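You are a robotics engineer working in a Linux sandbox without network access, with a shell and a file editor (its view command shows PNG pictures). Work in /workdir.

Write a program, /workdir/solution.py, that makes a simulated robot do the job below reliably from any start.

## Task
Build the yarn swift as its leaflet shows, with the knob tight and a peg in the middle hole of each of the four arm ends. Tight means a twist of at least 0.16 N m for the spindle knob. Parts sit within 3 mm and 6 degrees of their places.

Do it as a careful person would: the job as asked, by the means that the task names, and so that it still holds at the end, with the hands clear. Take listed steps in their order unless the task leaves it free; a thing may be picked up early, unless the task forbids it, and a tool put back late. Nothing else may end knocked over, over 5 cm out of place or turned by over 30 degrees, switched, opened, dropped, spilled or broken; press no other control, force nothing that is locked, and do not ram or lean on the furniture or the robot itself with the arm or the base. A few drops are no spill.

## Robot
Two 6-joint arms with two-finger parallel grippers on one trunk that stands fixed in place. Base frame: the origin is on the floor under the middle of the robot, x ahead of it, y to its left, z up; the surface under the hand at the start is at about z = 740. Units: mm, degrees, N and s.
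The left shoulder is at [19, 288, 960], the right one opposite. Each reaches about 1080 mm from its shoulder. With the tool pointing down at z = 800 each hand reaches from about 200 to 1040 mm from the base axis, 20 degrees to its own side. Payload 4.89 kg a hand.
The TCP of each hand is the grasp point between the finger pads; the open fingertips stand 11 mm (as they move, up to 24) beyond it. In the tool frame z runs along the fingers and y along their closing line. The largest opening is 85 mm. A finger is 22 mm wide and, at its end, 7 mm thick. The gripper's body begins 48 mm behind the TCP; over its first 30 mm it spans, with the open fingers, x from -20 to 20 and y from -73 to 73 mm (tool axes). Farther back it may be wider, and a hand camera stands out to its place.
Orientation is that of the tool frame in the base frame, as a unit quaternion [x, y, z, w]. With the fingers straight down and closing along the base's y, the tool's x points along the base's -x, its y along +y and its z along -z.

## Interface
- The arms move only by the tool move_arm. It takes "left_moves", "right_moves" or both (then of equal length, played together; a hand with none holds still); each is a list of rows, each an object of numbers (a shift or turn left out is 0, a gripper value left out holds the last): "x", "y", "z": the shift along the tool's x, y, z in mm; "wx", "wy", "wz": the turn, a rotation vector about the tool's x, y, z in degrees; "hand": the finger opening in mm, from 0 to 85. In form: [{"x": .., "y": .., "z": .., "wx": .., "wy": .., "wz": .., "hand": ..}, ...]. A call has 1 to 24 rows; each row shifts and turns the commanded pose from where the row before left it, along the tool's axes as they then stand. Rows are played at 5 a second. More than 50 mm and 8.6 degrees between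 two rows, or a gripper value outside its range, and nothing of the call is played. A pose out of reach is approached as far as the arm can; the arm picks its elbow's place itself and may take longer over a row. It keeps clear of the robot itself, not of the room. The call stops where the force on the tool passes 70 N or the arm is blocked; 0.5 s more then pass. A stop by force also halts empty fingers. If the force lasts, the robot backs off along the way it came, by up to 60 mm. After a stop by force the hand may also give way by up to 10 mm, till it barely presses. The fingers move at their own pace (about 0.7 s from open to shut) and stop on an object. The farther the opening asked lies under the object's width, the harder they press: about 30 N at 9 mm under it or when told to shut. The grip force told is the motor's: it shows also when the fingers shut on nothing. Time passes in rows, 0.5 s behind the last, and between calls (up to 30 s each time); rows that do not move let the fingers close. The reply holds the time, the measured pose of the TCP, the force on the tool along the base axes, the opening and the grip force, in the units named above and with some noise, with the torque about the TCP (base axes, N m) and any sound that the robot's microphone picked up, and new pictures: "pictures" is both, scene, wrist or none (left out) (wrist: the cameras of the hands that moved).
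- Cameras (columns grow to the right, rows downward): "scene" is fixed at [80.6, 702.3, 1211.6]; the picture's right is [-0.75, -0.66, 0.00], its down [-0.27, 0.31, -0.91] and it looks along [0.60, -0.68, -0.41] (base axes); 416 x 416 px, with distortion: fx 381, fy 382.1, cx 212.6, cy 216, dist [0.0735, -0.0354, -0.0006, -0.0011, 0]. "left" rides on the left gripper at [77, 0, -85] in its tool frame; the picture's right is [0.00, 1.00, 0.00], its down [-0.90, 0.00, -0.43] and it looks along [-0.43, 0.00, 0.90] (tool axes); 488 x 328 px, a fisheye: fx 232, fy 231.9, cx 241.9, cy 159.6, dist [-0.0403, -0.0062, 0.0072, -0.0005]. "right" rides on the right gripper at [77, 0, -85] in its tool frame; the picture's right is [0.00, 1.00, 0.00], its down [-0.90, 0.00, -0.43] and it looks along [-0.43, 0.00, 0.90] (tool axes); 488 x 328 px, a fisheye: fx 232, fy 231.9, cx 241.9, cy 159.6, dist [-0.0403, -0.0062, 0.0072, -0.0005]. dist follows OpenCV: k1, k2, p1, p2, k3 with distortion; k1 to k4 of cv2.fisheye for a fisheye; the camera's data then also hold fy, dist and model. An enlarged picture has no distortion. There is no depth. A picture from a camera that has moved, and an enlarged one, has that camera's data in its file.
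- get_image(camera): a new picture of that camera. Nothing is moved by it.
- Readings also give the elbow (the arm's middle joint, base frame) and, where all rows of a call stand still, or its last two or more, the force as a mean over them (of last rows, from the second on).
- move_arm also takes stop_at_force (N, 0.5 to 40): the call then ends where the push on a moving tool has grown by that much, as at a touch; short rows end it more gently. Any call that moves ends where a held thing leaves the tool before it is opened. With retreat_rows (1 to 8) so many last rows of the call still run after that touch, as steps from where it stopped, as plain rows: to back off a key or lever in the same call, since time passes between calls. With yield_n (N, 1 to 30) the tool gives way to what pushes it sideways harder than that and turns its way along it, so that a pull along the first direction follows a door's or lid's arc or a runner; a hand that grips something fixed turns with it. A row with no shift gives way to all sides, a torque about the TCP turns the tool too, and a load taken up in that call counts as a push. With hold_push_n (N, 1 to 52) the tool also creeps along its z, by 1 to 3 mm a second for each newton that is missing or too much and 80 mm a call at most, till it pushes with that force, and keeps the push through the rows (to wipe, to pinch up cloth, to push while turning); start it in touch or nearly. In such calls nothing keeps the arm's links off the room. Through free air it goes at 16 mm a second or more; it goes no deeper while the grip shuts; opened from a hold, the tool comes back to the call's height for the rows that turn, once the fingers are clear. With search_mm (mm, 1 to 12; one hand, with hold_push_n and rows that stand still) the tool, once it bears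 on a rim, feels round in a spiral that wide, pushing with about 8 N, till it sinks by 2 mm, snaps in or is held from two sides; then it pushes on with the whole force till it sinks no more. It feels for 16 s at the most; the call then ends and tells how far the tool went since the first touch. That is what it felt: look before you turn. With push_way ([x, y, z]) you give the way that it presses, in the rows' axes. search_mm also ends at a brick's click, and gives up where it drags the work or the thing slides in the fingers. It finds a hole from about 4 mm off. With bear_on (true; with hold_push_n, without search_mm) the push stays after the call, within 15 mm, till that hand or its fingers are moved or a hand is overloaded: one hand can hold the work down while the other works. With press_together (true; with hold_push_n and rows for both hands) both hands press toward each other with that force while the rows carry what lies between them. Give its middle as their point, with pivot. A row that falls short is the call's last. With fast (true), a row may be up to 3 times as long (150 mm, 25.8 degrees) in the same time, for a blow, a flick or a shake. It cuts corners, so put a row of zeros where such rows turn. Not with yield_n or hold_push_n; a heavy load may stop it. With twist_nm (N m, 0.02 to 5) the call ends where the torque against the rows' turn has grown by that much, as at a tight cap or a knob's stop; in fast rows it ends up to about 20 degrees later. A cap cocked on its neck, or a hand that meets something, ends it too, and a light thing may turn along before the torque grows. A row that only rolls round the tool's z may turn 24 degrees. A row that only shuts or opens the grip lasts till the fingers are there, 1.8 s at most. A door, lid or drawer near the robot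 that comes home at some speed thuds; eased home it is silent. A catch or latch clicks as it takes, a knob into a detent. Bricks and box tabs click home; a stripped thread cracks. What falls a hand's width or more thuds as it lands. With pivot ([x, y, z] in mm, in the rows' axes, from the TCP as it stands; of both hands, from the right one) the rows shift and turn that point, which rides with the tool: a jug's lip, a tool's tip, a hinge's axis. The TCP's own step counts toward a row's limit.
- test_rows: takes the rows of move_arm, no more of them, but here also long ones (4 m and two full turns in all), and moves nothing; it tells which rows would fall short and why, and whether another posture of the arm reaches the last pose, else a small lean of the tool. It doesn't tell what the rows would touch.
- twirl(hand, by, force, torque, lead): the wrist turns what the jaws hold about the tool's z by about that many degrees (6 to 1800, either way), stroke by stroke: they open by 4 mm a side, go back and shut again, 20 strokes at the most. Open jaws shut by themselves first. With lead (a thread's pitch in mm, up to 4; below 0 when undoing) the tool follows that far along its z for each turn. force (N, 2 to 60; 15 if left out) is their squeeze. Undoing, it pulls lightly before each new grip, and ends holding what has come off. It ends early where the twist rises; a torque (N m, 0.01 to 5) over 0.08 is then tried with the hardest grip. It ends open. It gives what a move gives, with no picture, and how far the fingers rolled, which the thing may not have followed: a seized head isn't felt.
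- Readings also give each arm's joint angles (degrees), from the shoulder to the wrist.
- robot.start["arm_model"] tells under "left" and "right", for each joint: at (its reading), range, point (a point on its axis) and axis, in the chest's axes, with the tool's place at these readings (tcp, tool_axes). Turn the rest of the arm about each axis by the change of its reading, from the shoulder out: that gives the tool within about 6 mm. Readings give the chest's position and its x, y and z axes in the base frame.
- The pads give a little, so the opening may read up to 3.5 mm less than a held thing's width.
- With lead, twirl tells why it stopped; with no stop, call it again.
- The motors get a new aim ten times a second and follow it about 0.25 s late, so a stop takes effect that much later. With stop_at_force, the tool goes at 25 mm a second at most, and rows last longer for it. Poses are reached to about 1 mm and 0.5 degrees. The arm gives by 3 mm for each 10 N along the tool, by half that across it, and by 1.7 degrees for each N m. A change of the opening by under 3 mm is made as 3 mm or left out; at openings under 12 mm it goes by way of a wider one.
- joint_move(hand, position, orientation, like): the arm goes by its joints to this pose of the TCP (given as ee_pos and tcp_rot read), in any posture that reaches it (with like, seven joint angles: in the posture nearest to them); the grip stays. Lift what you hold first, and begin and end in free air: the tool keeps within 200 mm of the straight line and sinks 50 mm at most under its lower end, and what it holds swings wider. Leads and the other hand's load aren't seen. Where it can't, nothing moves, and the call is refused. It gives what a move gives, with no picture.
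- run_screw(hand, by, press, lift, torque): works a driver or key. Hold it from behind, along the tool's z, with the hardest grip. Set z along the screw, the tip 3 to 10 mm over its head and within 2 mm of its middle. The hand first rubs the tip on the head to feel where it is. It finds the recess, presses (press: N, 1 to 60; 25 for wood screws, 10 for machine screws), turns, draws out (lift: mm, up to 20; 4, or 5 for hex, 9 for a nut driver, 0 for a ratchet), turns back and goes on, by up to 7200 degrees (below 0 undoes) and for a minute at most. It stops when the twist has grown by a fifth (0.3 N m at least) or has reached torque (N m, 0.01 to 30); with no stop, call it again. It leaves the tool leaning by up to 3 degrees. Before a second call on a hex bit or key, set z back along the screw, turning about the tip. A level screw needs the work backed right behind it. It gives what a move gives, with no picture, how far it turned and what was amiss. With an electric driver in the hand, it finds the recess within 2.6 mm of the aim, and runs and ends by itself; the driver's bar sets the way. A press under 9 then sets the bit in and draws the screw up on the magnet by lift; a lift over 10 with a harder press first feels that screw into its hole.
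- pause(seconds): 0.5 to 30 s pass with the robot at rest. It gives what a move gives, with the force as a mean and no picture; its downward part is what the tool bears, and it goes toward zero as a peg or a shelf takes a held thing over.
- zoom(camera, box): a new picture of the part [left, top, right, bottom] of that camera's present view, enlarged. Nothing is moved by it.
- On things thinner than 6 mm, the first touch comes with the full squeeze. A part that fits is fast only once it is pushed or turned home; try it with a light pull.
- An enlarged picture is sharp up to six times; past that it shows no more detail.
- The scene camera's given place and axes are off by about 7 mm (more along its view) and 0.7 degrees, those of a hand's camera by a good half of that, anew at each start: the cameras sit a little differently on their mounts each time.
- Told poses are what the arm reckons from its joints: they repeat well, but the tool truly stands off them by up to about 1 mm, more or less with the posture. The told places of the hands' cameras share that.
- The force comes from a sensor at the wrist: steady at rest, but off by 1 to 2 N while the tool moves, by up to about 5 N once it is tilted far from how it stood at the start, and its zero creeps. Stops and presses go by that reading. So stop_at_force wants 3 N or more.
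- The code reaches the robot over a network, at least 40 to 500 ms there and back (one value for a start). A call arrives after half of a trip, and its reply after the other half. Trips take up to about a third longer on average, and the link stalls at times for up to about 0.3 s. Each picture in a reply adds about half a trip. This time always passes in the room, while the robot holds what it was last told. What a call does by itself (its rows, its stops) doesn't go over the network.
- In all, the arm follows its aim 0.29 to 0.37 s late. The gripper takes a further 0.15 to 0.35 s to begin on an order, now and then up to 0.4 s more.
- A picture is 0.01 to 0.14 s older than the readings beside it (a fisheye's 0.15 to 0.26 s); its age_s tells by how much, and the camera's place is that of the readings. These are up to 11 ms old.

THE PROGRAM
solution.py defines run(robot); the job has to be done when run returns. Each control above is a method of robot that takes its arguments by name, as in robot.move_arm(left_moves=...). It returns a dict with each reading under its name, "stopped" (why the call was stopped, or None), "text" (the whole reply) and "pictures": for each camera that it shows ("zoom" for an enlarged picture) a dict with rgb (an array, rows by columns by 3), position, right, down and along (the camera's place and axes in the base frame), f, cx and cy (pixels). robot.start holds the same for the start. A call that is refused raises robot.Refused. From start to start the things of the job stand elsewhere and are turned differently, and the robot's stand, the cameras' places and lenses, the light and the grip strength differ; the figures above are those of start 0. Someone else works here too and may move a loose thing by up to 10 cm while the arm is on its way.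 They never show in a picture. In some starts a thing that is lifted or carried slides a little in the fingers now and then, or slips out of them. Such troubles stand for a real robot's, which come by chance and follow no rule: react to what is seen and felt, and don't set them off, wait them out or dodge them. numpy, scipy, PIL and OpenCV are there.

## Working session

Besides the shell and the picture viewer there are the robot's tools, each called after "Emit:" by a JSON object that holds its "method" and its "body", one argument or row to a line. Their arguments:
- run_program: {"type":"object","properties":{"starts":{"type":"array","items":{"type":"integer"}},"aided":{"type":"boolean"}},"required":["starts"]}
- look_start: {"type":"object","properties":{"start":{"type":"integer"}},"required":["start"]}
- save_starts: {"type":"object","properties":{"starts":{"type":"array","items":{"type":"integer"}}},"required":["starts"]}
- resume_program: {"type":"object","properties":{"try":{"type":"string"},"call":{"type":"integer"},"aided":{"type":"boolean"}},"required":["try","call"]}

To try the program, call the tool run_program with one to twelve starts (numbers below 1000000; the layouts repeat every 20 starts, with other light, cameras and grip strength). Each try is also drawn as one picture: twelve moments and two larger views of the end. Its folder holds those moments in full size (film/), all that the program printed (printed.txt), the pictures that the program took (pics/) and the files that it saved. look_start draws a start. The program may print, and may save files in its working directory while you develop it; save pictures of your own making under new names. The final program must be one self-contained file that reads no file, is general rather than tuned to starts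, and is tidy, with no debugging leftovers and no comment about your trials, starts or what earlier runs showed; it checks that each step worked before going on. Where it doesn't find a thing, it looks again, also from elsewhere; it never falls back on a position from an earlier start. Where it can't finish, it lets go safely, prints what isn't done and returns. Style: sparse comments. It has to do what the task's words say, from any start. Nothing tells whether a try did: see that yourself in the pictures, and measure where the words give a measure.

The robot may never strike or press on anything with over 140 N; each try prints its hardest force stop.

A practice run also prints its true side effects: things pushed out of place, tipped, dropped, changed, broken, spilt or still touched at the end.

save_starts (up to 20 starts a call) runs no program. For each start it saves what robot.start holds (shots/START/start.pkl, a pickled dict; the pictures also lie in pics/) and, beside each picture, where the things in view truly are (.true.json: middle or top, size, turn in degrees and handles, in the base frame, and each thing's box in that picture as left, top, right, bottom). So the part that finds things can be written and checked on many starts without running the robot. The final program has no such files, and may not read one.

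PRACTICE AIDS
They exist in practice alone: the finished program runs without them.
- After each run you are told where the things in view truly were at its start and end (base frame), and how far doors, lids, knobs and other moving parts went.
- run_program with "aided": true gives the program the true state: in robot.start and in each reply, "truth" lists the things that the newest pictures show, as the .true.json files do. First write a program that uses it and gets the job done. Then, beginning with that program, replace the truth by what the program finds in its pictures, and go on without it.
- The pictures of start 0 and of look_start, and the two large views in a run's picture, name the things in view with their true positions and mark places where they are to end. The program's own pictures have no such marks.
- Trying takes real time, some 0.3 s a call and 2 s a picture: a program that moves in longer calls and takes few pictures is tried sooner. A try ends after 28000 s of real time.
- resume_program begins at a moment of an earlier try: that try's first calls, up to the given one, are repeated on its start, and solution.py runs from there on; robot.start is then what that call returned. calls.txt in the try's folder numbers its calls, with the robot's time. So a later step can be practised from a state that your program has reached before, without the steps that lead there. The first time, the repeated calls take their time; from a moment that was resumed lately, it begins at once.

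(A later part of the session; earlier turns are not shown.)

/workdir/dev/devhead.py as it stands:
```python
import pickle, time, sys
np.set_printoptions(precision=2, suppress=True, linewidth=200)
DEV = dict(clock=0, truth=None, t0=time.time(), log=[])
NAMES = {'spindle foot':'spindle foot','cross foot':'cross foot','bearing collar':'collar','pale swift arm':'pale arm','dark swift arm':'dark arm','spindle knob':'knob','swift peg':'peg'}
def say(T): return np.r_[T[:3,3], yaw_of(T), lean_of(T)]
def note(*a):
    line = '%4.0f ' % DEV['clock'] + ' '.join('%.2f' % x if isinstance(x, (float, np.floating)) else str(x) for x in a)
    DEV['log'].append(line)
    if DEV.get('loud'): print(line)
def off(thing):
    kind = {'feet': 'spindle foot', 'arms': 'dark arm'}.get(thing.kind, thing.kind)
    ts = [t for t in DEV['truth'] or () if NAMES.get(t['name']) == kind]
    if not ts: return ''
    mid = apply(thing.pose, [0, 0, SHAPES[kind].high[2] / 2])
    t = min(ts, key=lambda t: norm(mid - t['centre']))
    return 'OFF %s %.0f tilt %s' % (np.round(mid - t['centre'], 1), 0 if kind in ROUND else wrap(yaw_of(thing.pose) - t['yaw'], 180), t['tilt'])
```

```bash
cd /workdir && cat src/g_job.py
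```

```text
# ---------------------------------------------------------------- the job

TIGHT = 0.26  # N m
SAG = 12.0  # how far an arm's middle hole sinks as the arms tip on the spindle
GIVE = 0.2  # and how much farther for each newton


class Job(Planner):
    def wanted(self):
        """What should be in sight on the mat; what is hardest to mistake comes first."""
        away = self.built + [load.kind for load in self.loads()]
        parts = [kind for kind in (*ORDER[:2], 'dark arm', 'pale arm', 'collar', 'knob') if kind not in away]
        return ['stand'] + ['swift'] * bool(self.built) + parts + ['peg']

    # ------------------------------------------------------------ handling

    def descend(self, hand, goal, kind):
        if not hand.move(goal, settle=2, stop_at_force=4):
            raise Trouble(f'the hand touched something on its way down to the {kind}')

    def close_on(self, hand, kind):
        hand.grip(max(WIDTHS[kind] - 12, 0))
        note('gripped', kind, hand.side, hand.width, hand.force)  #dev
        if abs(hand.width + 1 - WIDTHS[kind]) > 4:
            raise Trouble(f'the fingers did not close on the {kind}')

    def pick(self, way):
        hand, thing, others = way.hand, way.thing, self.things(but=way.thing)
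        self.give_way_to(hand)
        self.travel(hand, shift(z=HOVER) @ thing.pose @ way.grip, WIDTHS[thing.kind] + 14)
        for height, play in ((35, 8), (0, 3)):
            thing = self.inspect(thing, self.close_ups(hand, thing), thing.play(play), others)
            self.descend(hand, shift(z=height) @ thing.pose @ way.grip, thing.kind)
        self.close_on(hand, thing.kind)
        self.take_off(way.thing)
        held = inv(hand.pose) @ thing.pose
        hand.held = thing.at(shift(y=-(held @ way.grip)[1, 3]) @ held)  # the fingers centre it
        on_spindle = self.built and norm((thing.pose - self.base)[:2, 3]) < 8
        hand.rise(MAT_Z + TIP + 14 - thing.place[2] if on_spindle else LIFT, step=12)

    def release(self, hand, kind):
        hand.held = None
        hand.grip(WIDTHS[kind] + 14)
        hand.rise(HOVER - 10, step=25, settle=2)

    def put(self, hand, goal):
        """Lays the held part on the mat, or stands a peg in its stand. At a pinch it lets go where the part touches."""
        self.travel(hand, shift(z=LIFT) @ goal @ inv(hand.held.pose))
        before, seen = hand.load, self.measure_load(hand)
        if norm((hand.load.surface - before.surface)[:, :2]).max() > 30:
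            raise Trouble(f'the {before.kind} has slid too far in the fingers')
        tool = goal @ inv(hand.held.pose)
        if hand.held.kind == 'peg' and hand.load.upright:
            hand.arrive(shift(z=TENON + 5) @ tool)
            self.lower(hand, goal[2, 3])
        elif hand.move(shift(z=8) @ tool, stop_at_force=4):
            hand.move(shift(z=-5) @ tool, step=2, stop_at_force=3)
        load = hand.load
        note('put', load.kind, say(inv(goal) @ load.pose), hand.force)  #dev
        if load.place[2] > goal[2, 3] + (15 if load.fallen else 6) and seen and not self.variety:
            raise Trouble(f'something is in the way of the {load.kind}')
        self.release(hand, load.kind)
        load = load.at(shift(*(load.pose - goal)[:2, 3]) @ goal)
        self.loose.append(self.inspect(load, self.close_ups(hand, load), load.play(6), self.things()))

    def lower(self, hand, height):
        """Slides the held part down to this height, feeling for the hole or the notch where it catches."""
        for attempt in range(5):
            hand.rise(height - 3 - hand.load.place[2], step=2, stop_at_force=3)
            short = hand.load.place[2] - height
            note('lower', hand.held.kind, short, hand.force, bool(hand.stopped))  #dev
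            if short < 3.5 or attempt == 4:
                return short < 3.5
            push = {'hold_push_n': 3, 'push_way': (-hand.aim[2, :3]).tolist()}
            if short < 12 and (hand.held.kind, attempt % 2) in (('cross foot', 0), ('cross foot', 1), ('dark arm', 1)):
                hand.follow([turn(Z, a, hand.load.place) @ hand.aim for a in (1, 2, 1, 0, -1, -2, -1, 0)], **push)
            else:
                hand.follow([hand.aim] * 2, search_mm=2 + attempt // 2, **push)
            note('felt', hand.load.place[2] - height, hand.force)  #dev

    def stack(self, hand, goal):
        """Sets the held part on the spindle."""
        kind = hand.held.kind
        facing, above = inv(self.seat(kind)) @ goal, TIP - SEATS[kind][2, 3]
        for _ in range(3):
            self.locate(self.look_twice(hand, shift(z=above + 14) @ goal @ inv(hand.held.pose), self.top()))
            seen = self.measure_load(hand)
            goal = self.seat(kind) @ facing
            tool = goal @ inv(hand.held.pose)
            if not seen or clearance(gripper(WIDTHS[kind] + 14).surface, [tool], self.swift())[0] < 1.5:
                raise Trouble(f'the {kind} has slid too far in the fingers')
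            hand.arrive(shift(z=above + 5) @ tool)
            down = self.lower(hand, goal[2, 3] + (6 if kind == 'knob' else 0))
            if hand.load.place[2] < MAT_Z + TIP - 6:
                # the feet may have been dragged along
                self.base = shift(*(hand.load.pose - goal)[:2, 3]) @ self.base
                note('dragged', (hand.load.pose - goal)[:2, 3])  #dev
            if down:
                break
            hand.rise(MAT_Z + TIP + 14 - hand.load.place[2], step=10, settle=2)
        else:
            raise Trouble(f'the {kind} would not go on the spindle')
        self.release(hand, kind)
        self.find_on_spindle(hand, kind)
        if kind not in self.built:
            raise Trouble(f'the {kind} is not seated')

    # ------------------------------------------------------------ feet, collar and arms

    def get_ready(self):
        if self.mat is None:
            self.find_mat()
        if raw := [hand for hand in self.hands if not hand.calibrated]:
            self.survey(['stand', 'pale arm'])
        for hand in raw:
            self.calibrate(hand)
        self.survey(self.wanted())

    def build(self):
        if not self.built:
            self.base = self.choose_site()
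        for _ in range(18):
            if self.built == ORDER:
                return
            if way := self.next_move():
                self.bring(way)
            elif self.built:
                self.drag(self.way_to_room(lambda trial: trial.rehearse() < np.inf))
            else:
                break
        raise Trouble('no way to bring the parts to their places')

    def bring(self, way):
        self.pick(way)
        if norm((way.goal - self.base)[:2, 3]) > 1:
            self.put(way.hand, way.goal)
        elif self.built:
            self.stack(way.hand, way.goal)
        else:
            self.put(way.hand, way.goal)
            self.base = self.loose.pop().pose
            self.built.append(way.thing.kind)

    def over_hub(self, way=(0, 0, 0)):
        """Brings a hand over the spindle, its fingers closing along this way, and measures where the swift stands."""
        tool = level(*self.base[:2, 3], MAT_Z + 165, wrap(np.degrees(np.arctan2(-way[0], way[1])), 180)) @ DOWN
        ends = shift(z=-35) @ [tool, shift(*way) @ tool]
        hand = min(self.hands, key=lambda hand: hand.posture(ends)[0].max() + norm((hand.pose - self.base)[:3, 3]) / 4)
        self.give_way_to(hand)
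        self.travel(hand, tool, 46)
        self.locate(self.close_ups(hand, self.top()))
        return hand

    def slide(self, hand, way):
        if norm(way) > 8:
            self.base = shift(*way) @ self.base
            if not hand.move(shift(*way) @ hand.aim, stop_at_force=12):
                raise Trouble('the swift caught on something')

    def drag(self, way):
        """Slides the swift over the mat by its knob, or by the tip of its spindle."""
        note('DRAG', way)  #dev
        hand, kind = self.over_hub(way), 'knob' if 'knob' in self.built else 'spindle foot'
        self.descend(hand, shift(*(self.base - hand.aim)[:3, 3] + 93 * Z) @ hand.aim, kind)
        self.close_on(hand, kind)
        self.slide(hand, way)
        self.release(hand, kind)
        self.locate(self.close_ups(hand, self.top()), 14)

    # ------------------------------------------------------------ the knob

    def take_knob(self, hand):
        """Grips the knob with the wrist wound back; tells the twist that the sensor shows without load."""
        tools = np.array([level(*self.base[:2, 3], MAT_Z + 96, yaw) @ DOWN for yaw in range(0, 360, 2)])
        tool = tools[np.argmin(np.abs(hand.posture(tools)[1] - hand.sign * (ROLL - 3)))]
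        if norm((hand.pose - tool)[:3, 3]) > 15:
            self.travel(hand, shift(z=40) @ tool, 46)
            self.descend(hand, tool, 'knob')
        else:
            hand.grip(42)
            hand.roll(hand.sign * (hand.posture(hand.aim)[1] - hand.posture(tool)[1]), 23)
            hand.move(shift(3, 3, 3) @ tool, tool)
        zero = hand.twist
        self.close_on(hand, 'knob')
        return zero

    def stroke(self, hand):
        """Turns the knob step by step, by nearly a turn or till it is tight; tells the twist on it."""
        zero = self.take_knob(hand)
        hand.rise(-1.2)
        hand.roll(4, 9)
        twist, firm = hand.twist - zero, 0
        while twist < TIGHT and firm < 12 and hand.sign * hand.posture(hand.aim)[1] > 18 - ROLL:
            firm = firm + 1 if twist > 0.07 else 0
            if firm in (3, 5, 7, 9):
                # the feet turn along on the mat unless they are pressed down
                hand.rise(-1.5)
            hand.roll(4 if firm else 18, 9)
            twist = hand.twist - zero
            note('  twist', twist, hand.force) if twist > 0.07 else None  #dev
        note('stroke', twist, hand.force, hand.width)  #dev
        return twist

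    def tighten(self):
        """Runs the knob on, slides the swift by it to where the arms can turn, and makes it tight."""
        hand = self.over_hub()
        for count in range(11):
            twist = self.stroke(hand)
            if count == 1 or (count == 0 and twist >= TIGHT):
                self.slide(hand, self.turning_site(hand) - self.base[:3, 3])
            if twist >= TIGHT:
                break
        self.release(hand, 'knob')
        arms, views = self.arms(), self.close_ups(hand, self.arms())
        # the whole swift may have turned along
        trials = [arms.at(arms.pose @ turn(Z, yaw)) for yaw in range(-42, 20, 12)]
        turned, _ = best_of(fit(trial, views, (5, 5, 1, 1, 1, 8), self.all_but('arm')) for trial in trials)
        self.base = self.base @ turn(Z, yaw_of(inv(arms.pose) @ turned.pose))
        self.locate(views, 8)
        knob = Thing('knob', self.seat('knob'))
        found = self.inspect(knob, views, (0.7, 0.7, 12, 0, 0, 0), [self.top()])
        if twist < TIGHT or found.place[2] > knob.place[2] + 3:
            raise Trouble('the knob did not get tight')
        self.tight = True

    # ------------------------------------------------------------ the pegs

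    def turn_arms(self, spin):
        """Turns the arms to this angle on the feet, holding one of them near the hub."""
        def arc(end, angle):
            tool = self.hole(end) @ shift(-85, 0, 10) @ DOWN
            return [turn(Z, a, self.base[:3, 3]) @ tool for a in np.linspace(0, angle, int(abs(angle) / 7) + 2)]

        def strain(hand, end, angle):
            stretch, roll = hand.posture(shift(z=HOVER) @ arc(end, angle))
            return max(np.abs(np.unwrap(roll, period=360)).max() - ROLL, stretch.max() - REACH) + abs(angle) / 10

        if not self.turns_freely():
            self.drag(self.way_to_room(Planner.turns_freely))
        angle = wrap(spin - self.spin)
        ways = product(self.hands, range(4), (angle, angle - 360 * np.sign(angle)))
        hand, end, angle = min(ways, key=lambda way: strain(*way))
        self.give_way_to(hand)
        self.travel(hand, shift(z=HOVER) @ arc(end, angle)[0], 44)
        self.locate(self.close_ups(hand, self.top()), 8)
        poses = arc(end, angle + wrap(spin - self.spin - angle))
        self.descend(hand, poses[0], 'arm')
        self.close_on(hand, 'pale arm')
        self.spin = spin
        if not hand.follow(poses[1:] + poses[-1:], stop_at_force=12):
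            raise Trouble('the arms do not turn freely')
        self.release(hand, 'pale arm')
        self.locate(self.close_ups(hand, self.top()), 8)

    def find_hole(self, hand, end, hover):
        """Goes over a middle hole and measures its mouth; the arms may hang to one side."""
        arm = Thing('dark arm' if end % 2 else 'pale arm', self.hole(end) @ shift(-145, 0, -16))
        views = self.look_twice(hand, hover, arm, 145)
        found = self.inspect(arm, views, (4, 4, 0.5, 3.5, 3.5, 5), self.all_but(arm.kind))
        self.follow_arm(arm, found)
        return found.pose @ shift(145, 0, 16)

    def press_peg(self, hand, mouth):
        """Rocks the held peg home and tells how deep it went. The arm tips under any push, so the peg leans along."""
        hand.rise(MAT_Z + 41 - hand.load.place[2], step=1.5, stop_at_force=3)
        note('peg touch', apply(inv(mouth), hand.load.place), MAT_Z + 64 - hand.load.place[2], hand.force, bool(hand.stopped))  #dev
        hand.move(turn(mouth[:3, 1], 5.5, hand.load.place + 2 * Z) @ hand.aim, step=2)
        hand.move(shift(*-24 * hand.load.pose[:3, 2]) @ hand.aim, step=2, stop_at_force=8)
        note('peg push', 0, MAT_Z + 64 - SAG - hand.load.place[2] - 0.2 * hand.force[2], hand.force, bool(hand.stopped))  #dev
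        depth = 0
        for force in (15, 19, 19, 24):
            angles, pivot = (0, 0, 0, 0, 1, 2, 3, 2, 1, 0, -1, -2, -3, -2, -1, 0), hand.load.place + 6 * Z
            hand.follow([turn(mouth[:3, 1], angle, pivot) @ hand.aim for angle in angles], hold_push_n=force)
            before, depth = depth, MAT_Z + 64 - SAG - hand.load.place[2] - GIVE * hand.force[2]
            note('peg push', force, depth, apply(inv(mouth), hand.load.place), hand.force, bool(hand.stopped))  #dev
            if depth < 5 or TENON - 1 < depth < before + 1:
                break
        return depth

    def set_peg(self, hand, goal):
        end = min(self.empty(), key=lambda end: norm((self.hole(end) - goal)[:3, 3]))
        facing = inv(self.hole(end)) @ goal
        for aside in (0, 0, 2, -2):
            mouth = self.find_hole(hand, end, shift(z=TENON + 20) @ self.hole(end) @ facing @ inv(hand.held.pose))
            if not self.measure_load(hand):
                raise Trouble('the peg has slid too far in the fingers')
            tool = level(*mouth[:3, 3], yaw_of(hand.load.pose)) @ inv(hand.held.pose) @ shift(aside)
            hand.arrive(shift(z=5) @ tool)
            unloaded = hand.weight()
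            depth = self.press_peg(hand, mouth)
            if depth > TENON - 3:
                break
            hand.move(shift(z=16) @ tool, step=3, settle=2)
            note('peg lifted', hand.weight(), unloaded)  #dev
            if hand.weight() > unloaded + 2:
                # it does not come out again: the swift hangs on it
                break
        else:
            raise Trouble('a peg would not go into its hole')
        hand.move(shift(z=MAT_Z + 64 - max(depth, TENON) - (tool @ hand.held.pose)[2, 3]) @ tool, step=2, settle=2)
        note('peg level', hand.force)  #dev
        self.release(hand, 'peg')
        if not self.sees(hand, self.peg_in(end), self.things(), 3):
            raise Trouble('a peg did not stay in its hole')
        self.filled.append(end)
        if depth <= TENON - 3:
            self.stuck.append(TENON - depth)

    def set_pegs(self):
        for _ in range(18):
            if not self.empty():
                break
            way, spin = self.next_peg()
            if way is None:
                self.drag(self.way_to_room(lambda trial: trial.next_peg()[0]))
            elif spin != self.spin:
                self.turn_arms(spin)
            else:
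                self.pick(way)
                (self.put if way.thing.fallen else self.set_peg)(way.hand, way.goal)
        if self.empty():
            raise Trouble('no way to bring a peg to an empty hole')
        if abs(wrap(self.spin, 180)) > 3:
            self.turn_arms(self.spin - wrap(self.spin, 180))

    # ------------------------------------------------------------ mishaps

    def lay_aside(self, hand):
        """Puts the held part on a spare spot. A small one that is held too askew for that is let down in the open."""
        load, fingers = hand.load, gripper(WIDTHS[hand.held.kind] + 14).surface
        self.give_way_to(hand)
        for spot in self.spare_spots(load):
            goals = alike(load.kind, spot)
            tools = goals @ inv(hand.held.pose)
            stretch, roll = hand.posture(shift(z=HOVER) @ tools)
            good = (stretch < REACH + 5) & (np.abs(roll) < ROLL) & ~awkward(shift(z=4) @ tools, fingers)
            good &= clearance(fingers, tools, self.things()) > 2
            if good.any():
                return self.put(hand, goals[np.where(good, stretch + np.abs(roll), np.inf).argmin()])
        if load.kind in ROUND and (spots := self.open_spots(load)):
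            self.travel(hand, shift(*(spots[0] - load.axes)[:2, 3]) @ hand.aim)
            self.set_down(hand)
        raise Trouble(f'no good place for the {load.kind}')

    def set_down(self, hand):
        """The last resort: lowers the held part till it touches something, and lets go."""
        hand.rise(MAT_Z - 5 - hand.load.surface[:, 2].min(), stop_at_force=3)
        self.release(hand, hand.held.kind)

    def back_off(self, hand):
        if hand.pose[2, 3] < MAT_Z + 200:
            if not hand.held:
                hand.grip(min(max(hand.width + 10, 22), 85))
            hand.rise(MAT_Z + 205 - hand.pose[2, 3], step=15)

    def recover(self):
        """After a mishap: hands up, a new look at everything, and a held part laid aside."""
        for hand in self.hands:
            self.back_off(hand)
        site = self.base
        if site is not None:
            self.survey(self.wanted())
        for hand in self.hands:
            if hand.held:
                self.lay_aside(hand)
        if len(self.built) == 1 and np.abs(apply(self.base, 130 * ring(2)) - apply(site, 130 * ring(2))).max() > 15:
            self.loose.append(Thing(self.built.pop(), self.base))

    def leave(self, hand):
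        for step in (self.back_off, self.lay_aside, self.set_down, self.rest):
            with suppress(Trouble, self.robot.Refused):
                if self.mat is not None and (hand.held or step not in (self.lay_aside, self.set_down)):
                    step(hand)

    def work(self, steps):
        """Does the steps, with a new look after each mishap, and leaves the hands empty and clear."""
        mishaps = Counter()
        while steps and sum(mishaps.values()) < 20 and self.variety < 4:
            try:
                if mishaps:
                    self.recover()
                while steps:
                    steps[0]()
                    steps.pop(0)
                    self.variety = 0
            except (Trouble, self.robot.Refused) as trouble:
                print('Mishap:', trouble)
                note('TROUBLE', trouble)  #dev
                self.variety = mishaps[str(trouble), len(self.filled)]
                mishaps[str(trouble), len(self.filled)] += 1
        for hand in sorted(self.hands, key=lambda hand: not hand.held):
            self.leave(hand)

    def undone(self):
        faults = [f'the {kind} is not fitted' for kind in ORDER if kind not in self.built]
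        faults += ['the knob is not tight'] * (not self.tight)
        faults += [f'{len(self.empty())} of the arm ends have no peg'] * bool(self.empty())
        return faults + [f'a peg is stuck {short:.0f} mm short of home' for short in self.stuck]


def run(robot):
    job = Job(robot)
    job.work([job.get_ready, job.build, job.tighten, job.set_pegs])
    print('Not done: ' + '; '.join(job.undone()) if job.undone() else 'The swift is built.')
```

View /workdir/runs/060_start163/film.png

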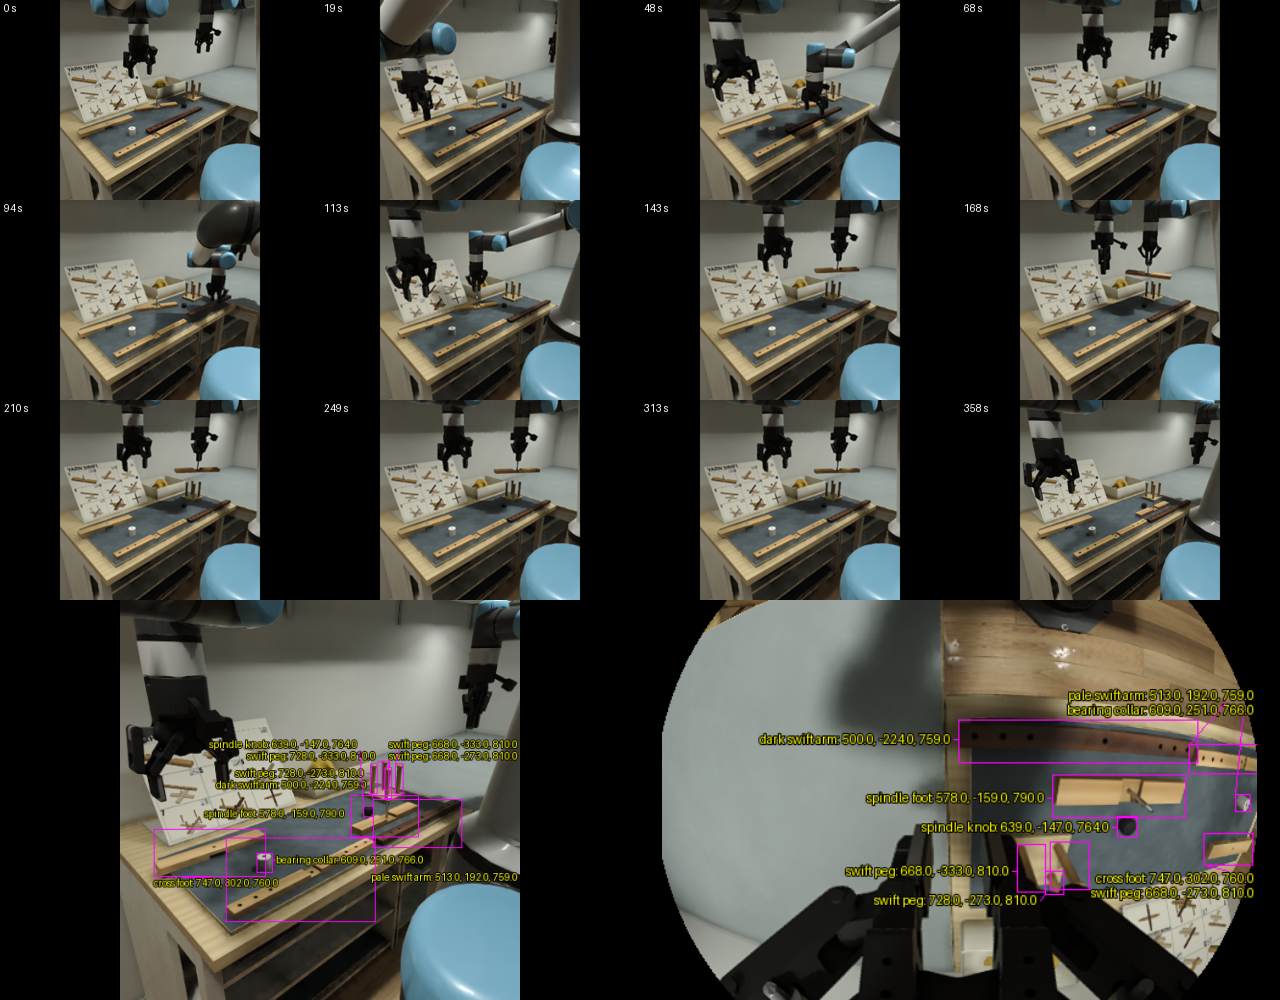

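View /workdir/runs/060_start166/film.png

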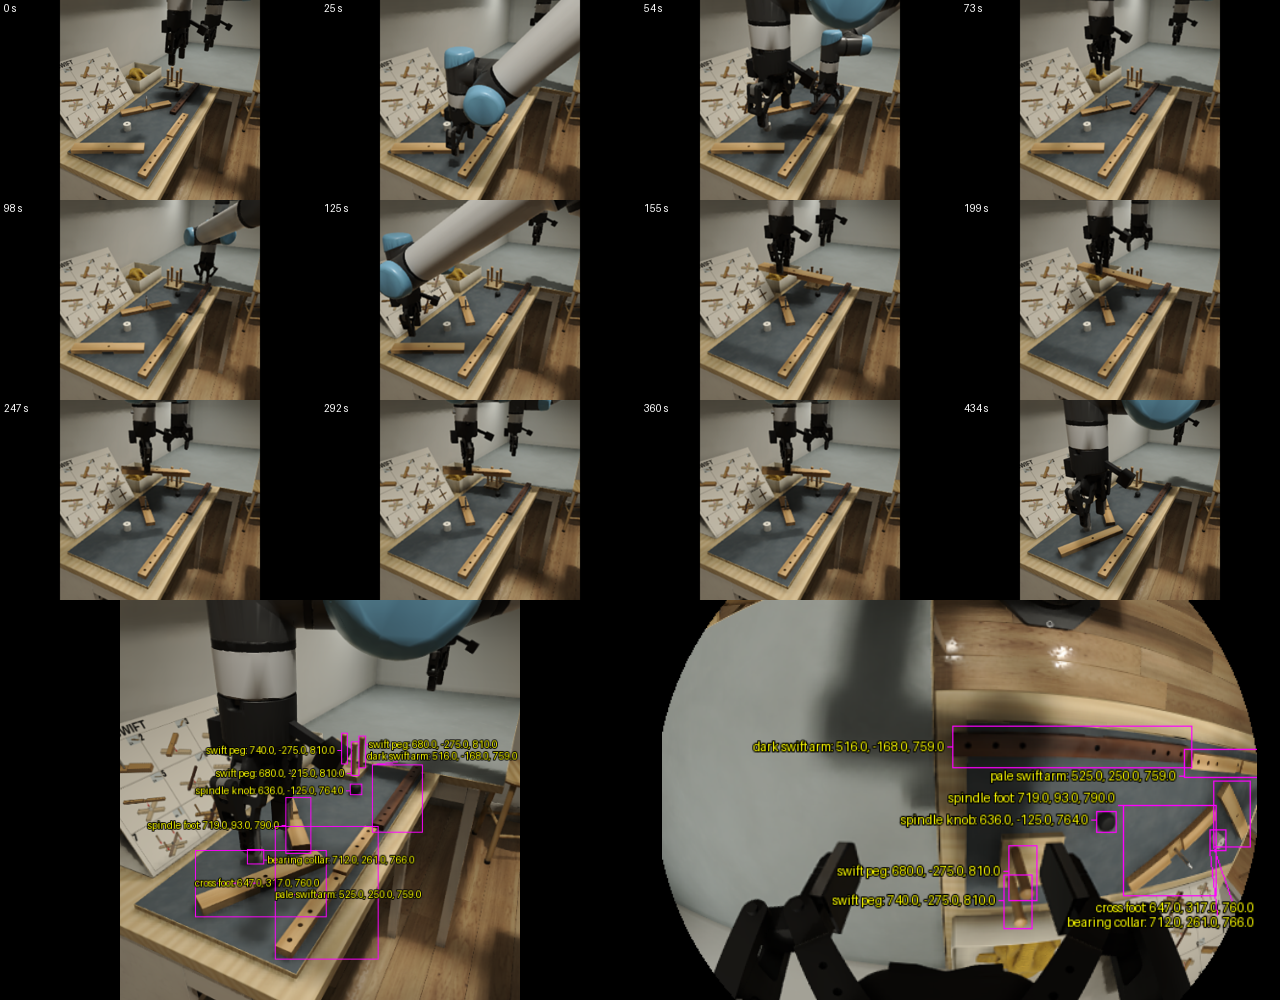

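```bash
cd /workdir && cat src/b_hand.py && ls runs/060_start163/pics | grep png | tr '\n' ' ' | cut -c1-3000
```

```text
# ---------------------------------------------------------------- cameras and hands

class View:
    """A picture with its camera, corrected by the error of the camera's mount."""

    def __init__(self, picture, mount=np.zeros(6), blinds=()):
        self.picture, self.blinds = picture, blinds
        self.rgb = picture['rgb'].astype(np.float32)
        self.told = np.eye(4)
        self.told[:3] = np.c_[picture['right'], picture['down'], picture['along'], picture['position']]
        self.correct(mount)

    def correct(self, mount):
        self.pose = self.told @ nudge(mount)
        self.eye = self.pose[:3, 3]
        return self

    def project(self, points):
        pic = self.picture
        c = (np.asarray(points, float) - self.eye) @ self.pose[:3, :3]
        r = np.maximum(np.hypot(c[..., 0], c[..., 1]), 1e-9)
        k = pic.get('dist')
        if pic.get('model') == 'fisheye':
            t = np.minimum(np.arctan2(r, c[..., 2]), 1.4)
            bent = t * (1 + k[0] * t**2 + k[1] * t**4 + k[2] * t**6 + k[3] * t**8)
        else:
            bent = t = np.minimum(r / np.maximum(c[..., 2], 1e-9), 1.2 if k is not None else 20)
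            if k is not None:
                bent = t * (1 + k[0] * t**2 + k[1] * t**4)
        return c[..., :2] * (bent / r)[..., None] * [pic['f'], pic.get('fy', pic['f'])] + [pic['cx'], pic['cy']]

    def shows(self, uv):
        return ((uv > 3) & (uv < np.subtract(self.rgb.shape[1::-1], 4))).all(-1)

    def sample(self, uv):
        flat = uv.reshape(len(uv), -1, 2).astype(np.float32)
        colours = cv2.remap(self.rgb, flat[..., 0], flat[..., 1], cv2.INTER_LINEAR, borderMode=cv2.BORDER_REPLICATE)
        return colours.reshape(*uv.shape[:-1], 3)


REACH, ROLL = 800, 165


class Hand:
    def __init__(self, robot, side):
        self.robot, self.side, self.sign = robot, side, 1 if side == 'left' else -1
        self.mount, self.calibrated, self.held = np.zeros(6), False, None
        self.lens = View(robot.start['pictures'][side])
        self.read(robot.start)
        self.camera = inv(self.pose) @ self.lens.told
        self.aim = self.pose

    def read(self, reply):
        def value(name):
            return np.array(reply[f'{self.side}_{name}'], float)
        self.pose = shift(*value('ee_pos'))
        self.pose[:3, :3] = Rotation.from_quat(value('tcp_rot')).as_matrix()
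        self.force, self.twist, self.width = value('contact_force'), value('moment')[2], float(value('width'))
        self.stopped = reply['stopped']

    def posture(self, T):
        """How far the arm is stretched at these tool poses (817 is straight), and the angle of its last joint."""
        T = np.asarray(T)
        wrist = T[..., :3, 3] - 242 * T[..., :3, 2] - [60, 420 * self.sign, 960]
        offset = self.sign * np.arcsin(np.minimum(1, 134 / norm(wrist[..., :2])))
        swing = np.arctan2(wrist[..., 1], wrist[..., 0]) + offset
        out = np.stack([np.cos(swing), np.sin(swing), 0 * swing], -1)
        link = unit(np.cross(np.cross(Z, out), T[..., :3, 2]))
        end = wrist + 100 * link
        roll = np.arctan2((T[..., :3, 1] * link).sum(-1), (T[..., :3, 0] * link).sum(-1))
        return np.hypot((end * out).sum(-1), end[..., 2]), self.sign * np.degrees(roll)

    @property
    def load(self):
        return self.held.at(self.pose @ self.held.pose)

    def send(self, rows, **options):
        """Plays the rows and tells whether they ran to their end."""
        self.read(self.robot.move_arm(**{f'{self.side}_moves': rows}, **options))
        if self.stopped or 'hold_push_n' in options or norm((self.pose - self.aim)[:3, 3]) > 8:
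            self.aim = self.pose
        if self.held and (self.width < WIDTHS[self.held.kind] - 6 or 'left the tool' in (self.stopped or '')):
            kind, self.held = self.held.kind, None
            raise Trouble(f'the {kind} slipped out of the fingers')
        if self.stopped and not options:
            raise Trouble(f'the {self.side} hand was stopped: {self.stopped}')
        return not self.stopped

    def follow(self, poses, opening=None, **options):
        for first in range(0, len(poses), 24):
            rows = []
            for T in poses[first:first + 24]:
                step, self.aim = inv(self.aim) @ T, T
                rows.append(dict(zip(('x', 'y', 'z', 'wx', 'wy', 'wz'), map(float, (*step[:3, 3], *rotvec(step))))))
            if opening is not None:
                rows[0]['hand'] = float(opening)
            if not self.send(rows, **options):
                return False
        return True

    def line(self, start, goal, step=45.0):
        """Poses on the straight way, turning the way round that the last joint allows."""
        spin = rotvec(inv(start) @ goal)
        if abs(self.posture(start)[1] - self.sign * spin[2] - self.posture(goal)[1]) > 180:
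            spin = spin - 360 * unit(spin)
        way = goal[:3, 3] - start[:3, 3]
        count = int(np.ceil(max(1, norm(way) / step, norm(spin) / min(step / 2.5, 8))))
        return [shift(*way * k / count) @ start @ turn(spin, k / count) for k in range(1, count + 1)]

    def move(self, *goals, step=45.0, settle=0, **options):
        """Goes through the goals. Once settled, it allows for where the hand, or its load, really stands."""
        poses = [self.aim]
        for goal in goals:
            poses += self.line(poses[-1], goal, step) + [goal]
        done = self.follow(poses[1:-1] + [goal] * settle, **options)
        if settle:
            note('  lands', (self.pose - self.aim)[:3, 3]) if norm((self.pose - self.aim)[:3, 3]) > 2 else None  #dev
            miss = (self.pose - self.aim) @ (self.held.pose if self.held else shift())
            self.aim = shift(*0.6 * miss[:3, 3]) @ self.aim
        return done

    def rise(self, height, **options):
        return self.move(shift(z=height) @ self.aim, **options)

    def arrive(self, goal):
        """Goes to a pose as exactly as it can. The arm skips tiny turns, so it comes in from aside."""
        self.move(shift(z=4) @ goal @ turn((1, 1, 1), 1.2), goal, settle=1)
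        note('arrive', (self.pose - goal)[:3, 3], rotvec(inv(goal) @ self.pose))  #dev
        self.move(goal)

    def roll(self, angle, step):
        count = max(1, int(np.ceil(abs(angle) / step)))
        self.aim = self.aim @ turn(Z, angle)
        self.send([{'wz': float(angle / count)}] * count)

    def grip(self, opening):
        self.send([{'hand': float(opening)}])

    def weight(self):
        self.read(self.robot.pause(seconds=0.5))
        return -self.force[2]

    def body(self):
        return [Thing('hand', self.pose, gripper(round(self.width)))] + ([self.load] if self.held else [])

    def look(self):
        return View(self.robot.get_image(camera=self.side)['pictures'][self.side], self.mount, self.body())

    def zoom(self, points, margin=10):
        """An enlarged picture of these points."""
        self.lens.told = self.pose @ self.camera
        height, width = self.lens.rgb.shape[:2]
        uv = np.clip(self.lens.correct(self.mount).project(points), 0, [width, height])
        half = min(max(np.ptp(uv, axis=0).max() / 2 + margin, 32), height / 2)
        u, v = np.clip((uv.min(0) + uv.max(0)) / 2, half, [width - half, height - half])
        box = [int(u - half), int(v - half), int(u + half), int(v + half)]
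        return View(self.robot.zoom(camera=self.side, box=box)['pictures']['zoom'], self.mount, self.body())
000_left.png 000_right.png 000_scene.png 003_left.png 004_right.png 005_zoom.png 006_zoom.png 011_zoom.png 013_zoom.png 016_zoom.png 018_zoom.png 021_zoom.png 023_zoom.png 027_zoom.png 030_zoom.png 032_zoom.png 035_zoom.png 037_zoom.png 040_zoom.png 044_left.png 045_right.png 046_zoom.png 047_zoom.png 048_zoom.png 049_zoom.png 050_zoom.png 051_zoom.png 052_zoom.png 054_zoom.png 055_zoom.png 056_zoom.png 057_zoom.png 058_zoom.png 059_zoom.png 065_zoom.png 066_zoom.png 068_zoom.png 069_zoom.png 076_zoom.png 077_zoom.png 083_zoom.png 084_zoom.png 089_zoom.png 091_zoom.png 093_zoom.png 094_zoom.png 100_zoom.png 101_zoom.png 107_left.png 108_right.png 109_zoom.png 110_zoom.png 112_zoom.png 113_zoom.png 114_zoom.png 115_zoom.png 116_zoom.png 117_zoom.png 118_zoom.png 122_left.png 123_right.png 124_zoom.png 125_zoom.png 126_zoom.png 129_left.png 130_right.png 131_zoom.png 133_zoom.png 134_zoom.png 137_left.png 138_right.png 139_zoom.png 140_zoom.png 142_zoom.png 145_left.png 146_right.png 147_zoom.png 148_zoom.png 149_zoom.png 150_zoom.png 151_zoom.png 152_zoom.png 154_zoom.png 155_zoom.png 156_zoom.png 159_left.png 160_right.png 161_zoom.png 162_zoom.png 163_zoom.png 167_left.png 168_right.png 169_zoom.png 170_zoom.png 171_zoom.png 175_left.png 176_right.png 177_zoom.png 178_zoom.png 179_zoom.png 182_left.png 183_right.png 184_zoom.png 185_zoom.png 186_zoom.png 187_zoom.png 188_zoom.png 189_zoom.png 191_zoom.png 192_zoom.png 193_zoom.png 196_left.png 197_right.png 198_zoom.png 199_zoom.png 200_zoom.png 204_left.png 205_right.png 206_zoom.png 207_zoom.png 208_zoom.png 209_zoom.png 210_zoom.png 211_zoom.png 212_zoom.png 213_zoom.png 214_zoom.png 215_zoom.png 216_zoom.png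 220_left.png 221_right.png 222_zoom.png 223_zoom.png 224_zoom.png 225_zoom.png 226_zoom.png 227_zoom.png 228_zoom.png 229_zoom.png 230_zoom.png 231_zoom.png 234_left.png 235_right.png 236_zoom.png 238_zoom.png 239_zoom.png 240_zoom.png 241_zoom.png 242_zoom.png 243_zoom.png 244_zoom.png 245_zoom.png 248_left.png 249_right.png 250_zoom.png 251_zoom.png 252_zoom.png 256_left.png 257_right.png 258_zoom.png 259_zoom.png 260_zoom.png 263_left.png 264_right.png 265_zoom.png 266_zoom.png 267_zoom.png 271_left.png 272_right.png 273_zoom.png 274_zoom.png 275_zoom.png 276_zoom.png 277_zoom.png 278_zoom.png 279_zoom.png 280_zoom.png 281_zoom.png 284_left.png 285_right.png 286_zoom.png 287_zoom.png 288_zoom.png 292_left.png 293_right.png 294_zoom.png 295_zoom.png 296_zoom.png 299_left.png 300_right.png 301_zoom.png 302_zoom.png 303_zoom.png 307_left.png 308_right.png 309_zoom.png 310_zoom.png 311_zoom.png 312_zoom.png 313_zoom.png 314_zoom.png 315_zoom.png 316_zoom.png 317_zoom.png 320_left.png 321_right.png 322_zoom.png 323_zoom.png 324_zoom.png 328_left.png 329_right.png 330_zoom.png 331_zoom.png 332_zoom.png 335_left.png 336_right.png 337_zoom.png 338_zoom.png 339_zoom.png 342_zoom.png 343_zoom.png 349_zoom.png 350_zoom.png 
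```

```bash
cd /workdir && ls runs/060_start166/pics | grep png | tr '\n' ' ' | sed 's/.png//g' | cut -c1-3000; echo; cat dev/resume.py; cat dev/pegprobe.py | head -60; cat dev/build.sh
```

```text
000_left 000_right 000_scene 003_left 004_right 005_zoom 006_zoom 011_zoom 013_zoom 016_zoom 018_zoom 021_zoom 023_zoom 027_zoom 030_zoom 032_zoom 035_zoom 037_zoom 040_zoom 044_left 045_right 046_zoom 047_zoom 048_zoom 049_zoom 050_zoom 051_zoom 052_zoom 053_zoom 054_zoom 056_zoom 057_zoom 058_zoom 059_zoom 064_zoom 065_zoom 068_zoom 069_zoom 075_zoom 076_zoom 082_zoom 083_zoom 087_zoom 088_zoom 091_zoom 092_zoom 098_zoom 099_zoom 105_zoom 106_zoom 109_zoom 110_zoom 112_zoom 113_zoom 120_zoom 121_zoom 123_zoom 124_zoom 129_left 130_right 131_zoom 132_zoom 133_zoom 134_zoom 135_zoom 136_zoom 137_zoom 138_zoom 139_zoom 140_zoom 142_zoom 143_zoom 144_zoom 145_zoom 146_zoom 147_zoom 148_zoom 149_zoom 150_zoom 151_zoom 152_zoom 156_left 157_right 158_zoom 159_zoom 160_zoom 161_zoom 162_zoom 163_zoom 167_left 168_right 169_zoom 170_zoom 171_zoom 172_zoom 173_zoom 174_zoom 178_left 179_right 180_zoom 181_zoom 182_zoom 183_zoom 184_zoom 185_zoom 189_left 190_right 191_zoom 192_zoom 193_zoom 194_zoom 195_zoom 196_zoom 197_zoom 198_zoom 199_zoom 200_zoom 201_zoom 202_zoom 203_zoom 204_zoom 206_zoom 207_zoom 208_zoom 209_zoom 210_zoom 211_zoom 212_zoom 215_left 216_right 217_zoom 218_zoom 219_zoom 220_zoom 222_zoom 223_zoom 226_left 227_right 228_zoom 229_zoom 230_zoom 231_zoom 232_zoom 234_zoom 237_left 238_right 239_zoom 240_zoom 241_zoom 242_zoom 243_zoom 245_zoom 248_left 249_right 250_zoom 251_zoom 252_zoom 253_zoom 254_zoom 255_zoom 256_zoom 257_zoom 258_zoom 259_zoom 260_zoom 261_zoom 263_zoom 264_zoom 265_zoom 266_zoom 267_zoom 268_zoom 269_zoom 270_zoom 271_zoom 274_left 275_right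 276_zoom 277_zoom 278_zoom 279_zoom 281_zoom 282_zoom 285_left 286_right 287_zoom 288_zoom 289_zoom 290_zoom 291_zoom 292_zoom 296_left 297_right 298_zoom 299_zoom 300_zoom 301_zoom 302_zoom 303_zoom 306_left 307_right 308_zoom 309_zoom 311_zoom 312_zoom 313_zoom 314_zoom 315_zoom 316_zoom 317_zoom 318_zoom 319_zoom 320_zoom 321_zoom 322_zoom 323_zoom 324_zoom 325_zoom 326_zoom 327_zoom 328_zoom 329_zoom 330_zoom 332_zoom 333_zoom 334_zoom 335_zoom 338_left 339_right 340_zoom 341_zoom 342_zoom 343_zoom 344_zoom 345_zoom 349_left 350_right 351_zoom 352_zoom 353_zoom 354_zoom 355_zoom 356_zoom 359_left 360_right 361_zoom 362_zoom 363_zoom 364_zoom 365_zoom 367_zoom 370_left 371_right 372_zoom 373_zoom 374_zoom 375_zoom 376_zoom 377_zoom 378_zoom 379_zoom 380_zoom 381_zoom 382_zoom 383_zoom 384_zoom 385_zoom 386_zoom 387_zoom 388_zoom 390_zoom 391_zoom 392_zoom 393_zoom 396_left 397_right 398_zoom 399_zoom 400_zoom 401_zoom 402_zoom 403_zoom 406_left 407_right 408_zoom 409_zoom 410_zoom 412_zoom 413_zoom 414_zoom 417_left 418_right 419_zoom 420_zoom 421_zoom 422_zoom 423_zoom 424_zoom 428_zoom 429_zoom 434_zoom 435_zoom 

"usage: resume.py RUN CALL [file with def RESUME(job, args)] ; builds solution.py that starts from the snapshot at that call"
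import sys, pickle, base64, os
os.system('sh /workdir/dev/build.sh')
s = [s for s in pickle.load(open(f'/workdir/runs/{sys.argv[1]}/snaps.pkl', 'rb')) if s['call'] == int(sys.argv[2])][-1]
print(s['name'], s['call'], s['clock'])
code = open(sys.argv[3]).read() if len(sys.argv) > 3 else 'def RESUME(job, args): onward(job)\n'
open('/workdir/solution.py', 'a').write(f"\nimport base64\nSTATE = pickle.loads(base64.b64decode({base64.b64encode(pickle.dumps(s))!r}))\n" + code)


def run(robot):
    np.set_printoptions(precision=2, suppress=True)
    start = robot.pause(seconds=.5)
    start['pictures'] = {s: robot.get_image(camera=s)['pictures'][s] for s in ('left', 'right')}
    robot.start = start
    hand = Hand(robot, SIDE)
    def truth():
        r = robot.get_image(camera=SIDE)
        ts = r['truth']
        return min((t for t in ts if t['name'] == 'swift peg'), key=lambda t: norm(np.subtract(t['centre'], hand.pose[:3, 3]))), ts
    peg, ts = truth()
    hand.held = Thing('peg', DOWN @ shift(z=peg['centre'][2] - 57.5 - hand.pose[2, 3]))
    hub = np.array([t for t in ts if 'arm' in t['name']][0]['centre'])
    out = unit((hand.load.place - hub) * [1, 1, 0]); axis = np.cross(Z, out)
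    def depth(): return MAT_Z + 64 - SAG - hand.load.place[2] - GIVE * hand.force[2]
    def tell(tag):
        r = robot.pause(seconds=.5); M = np.array(r[SIDE + '_moment']); F = np.array(r[SIDE + '_contact_force'])
        Mt = M + np.cross((hand.pose[:3, 3] - hand.load.place) / 1000, F)
        peg, ts = truth(); B = np.array([out, axis, Z])
        print(tag, 'tip', B @ (hand.load.place - hub * [1, 1, 0]), 'depth %.1f' % depth(), 'F', B @ hand.force, 'Mtip', B @ Mt, 'lean', np.degrees(B[:2] @ hand.load.pose[:3, 2]), 'peg', peg['centre'][2], peg['tilt'],
              [(t['name'][:4], t['tilt']) for t in ts if 'arm' in t['name'] or 'spindle foot' in t['name']])
    def rock(force, axis=axis, amp=1, bias=0):
        angles, pivot = (0, 0, 0, 0, 1, 2, 3, 2, 1, 0, -1, -2, -3, -2, -1, 0), hand.load.place + 6 * Z
        hand.follow([turn(axis, angle * amp, pivot) @ hand.aim for angle in angles], hold_push_n=force)
        tell('rock %d' % force)
    def finish():
        hand.move(level(*(hub + 145 * out)[:2], MAT_Z + 63.5 - depth(), yaw_of(hand.load.pose)) @ inv(hand.held.pose), step=2, settle=2)
        held, hand.held = hand.held, None
        hand.grip(30); hand.rise(70, step=25, settle=2); hand.held = held
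        tell('free')
    print('held', hand.held.place, 'out', out); tell('resumed')
    exec(SCRIPT, {**globals(), **locals()})
cd /workdir
if [ "$1" = final ]; then cat src/[a-g]_*.py | grep -v '#dev$' > solution.py
else cat src/[a-g]_*.py dev/devhead.py dev/devtail.py > solution.py; fi
python3 -m py_compile solution.py && wc -l solution.py
```

```bash
cd /workdir && cat > /tmp/mont.py <<'E'
import sys
from PIL import Image, ImageDraw
run, out, cols = sys.argv[1], sys.argv[2], int(sys.argv[3]); names = sys.argv[4:]
W,H=400,270
im = Image.new('RGB',(W*cols,H*((len(names)+cols-1)//cols)))
for i,n in enumerate(names):
    p=Image.open(f'runs/{run}/pics/{n}.png'); p.thumbnail((W,H)); im.paste(p,(i%cols*W,i//cols*H)); ImageDraw.Draw(im).text((i%cols*W+3,i//cols*H+3),n,fill=(255,255,0))
im.save(out)
E
python3 /tmp/mont.py 060_start163 /tmp/a.png 4 107_left 108_right 122_left 123_right 129_left 130_right 137_left 138_right 100_zoom 101_zoom 109_zoom 110_zoom
python3 /tmp/mont.py 060_start166 /tmp/b.png 4 129_left 130_right 156_left 157_right 167_left 168_right 178_left 179_right 120_zoom 121_zoom 123_zoom 124_zoom
```

```text
(no output)
```

View /tmp/a.png

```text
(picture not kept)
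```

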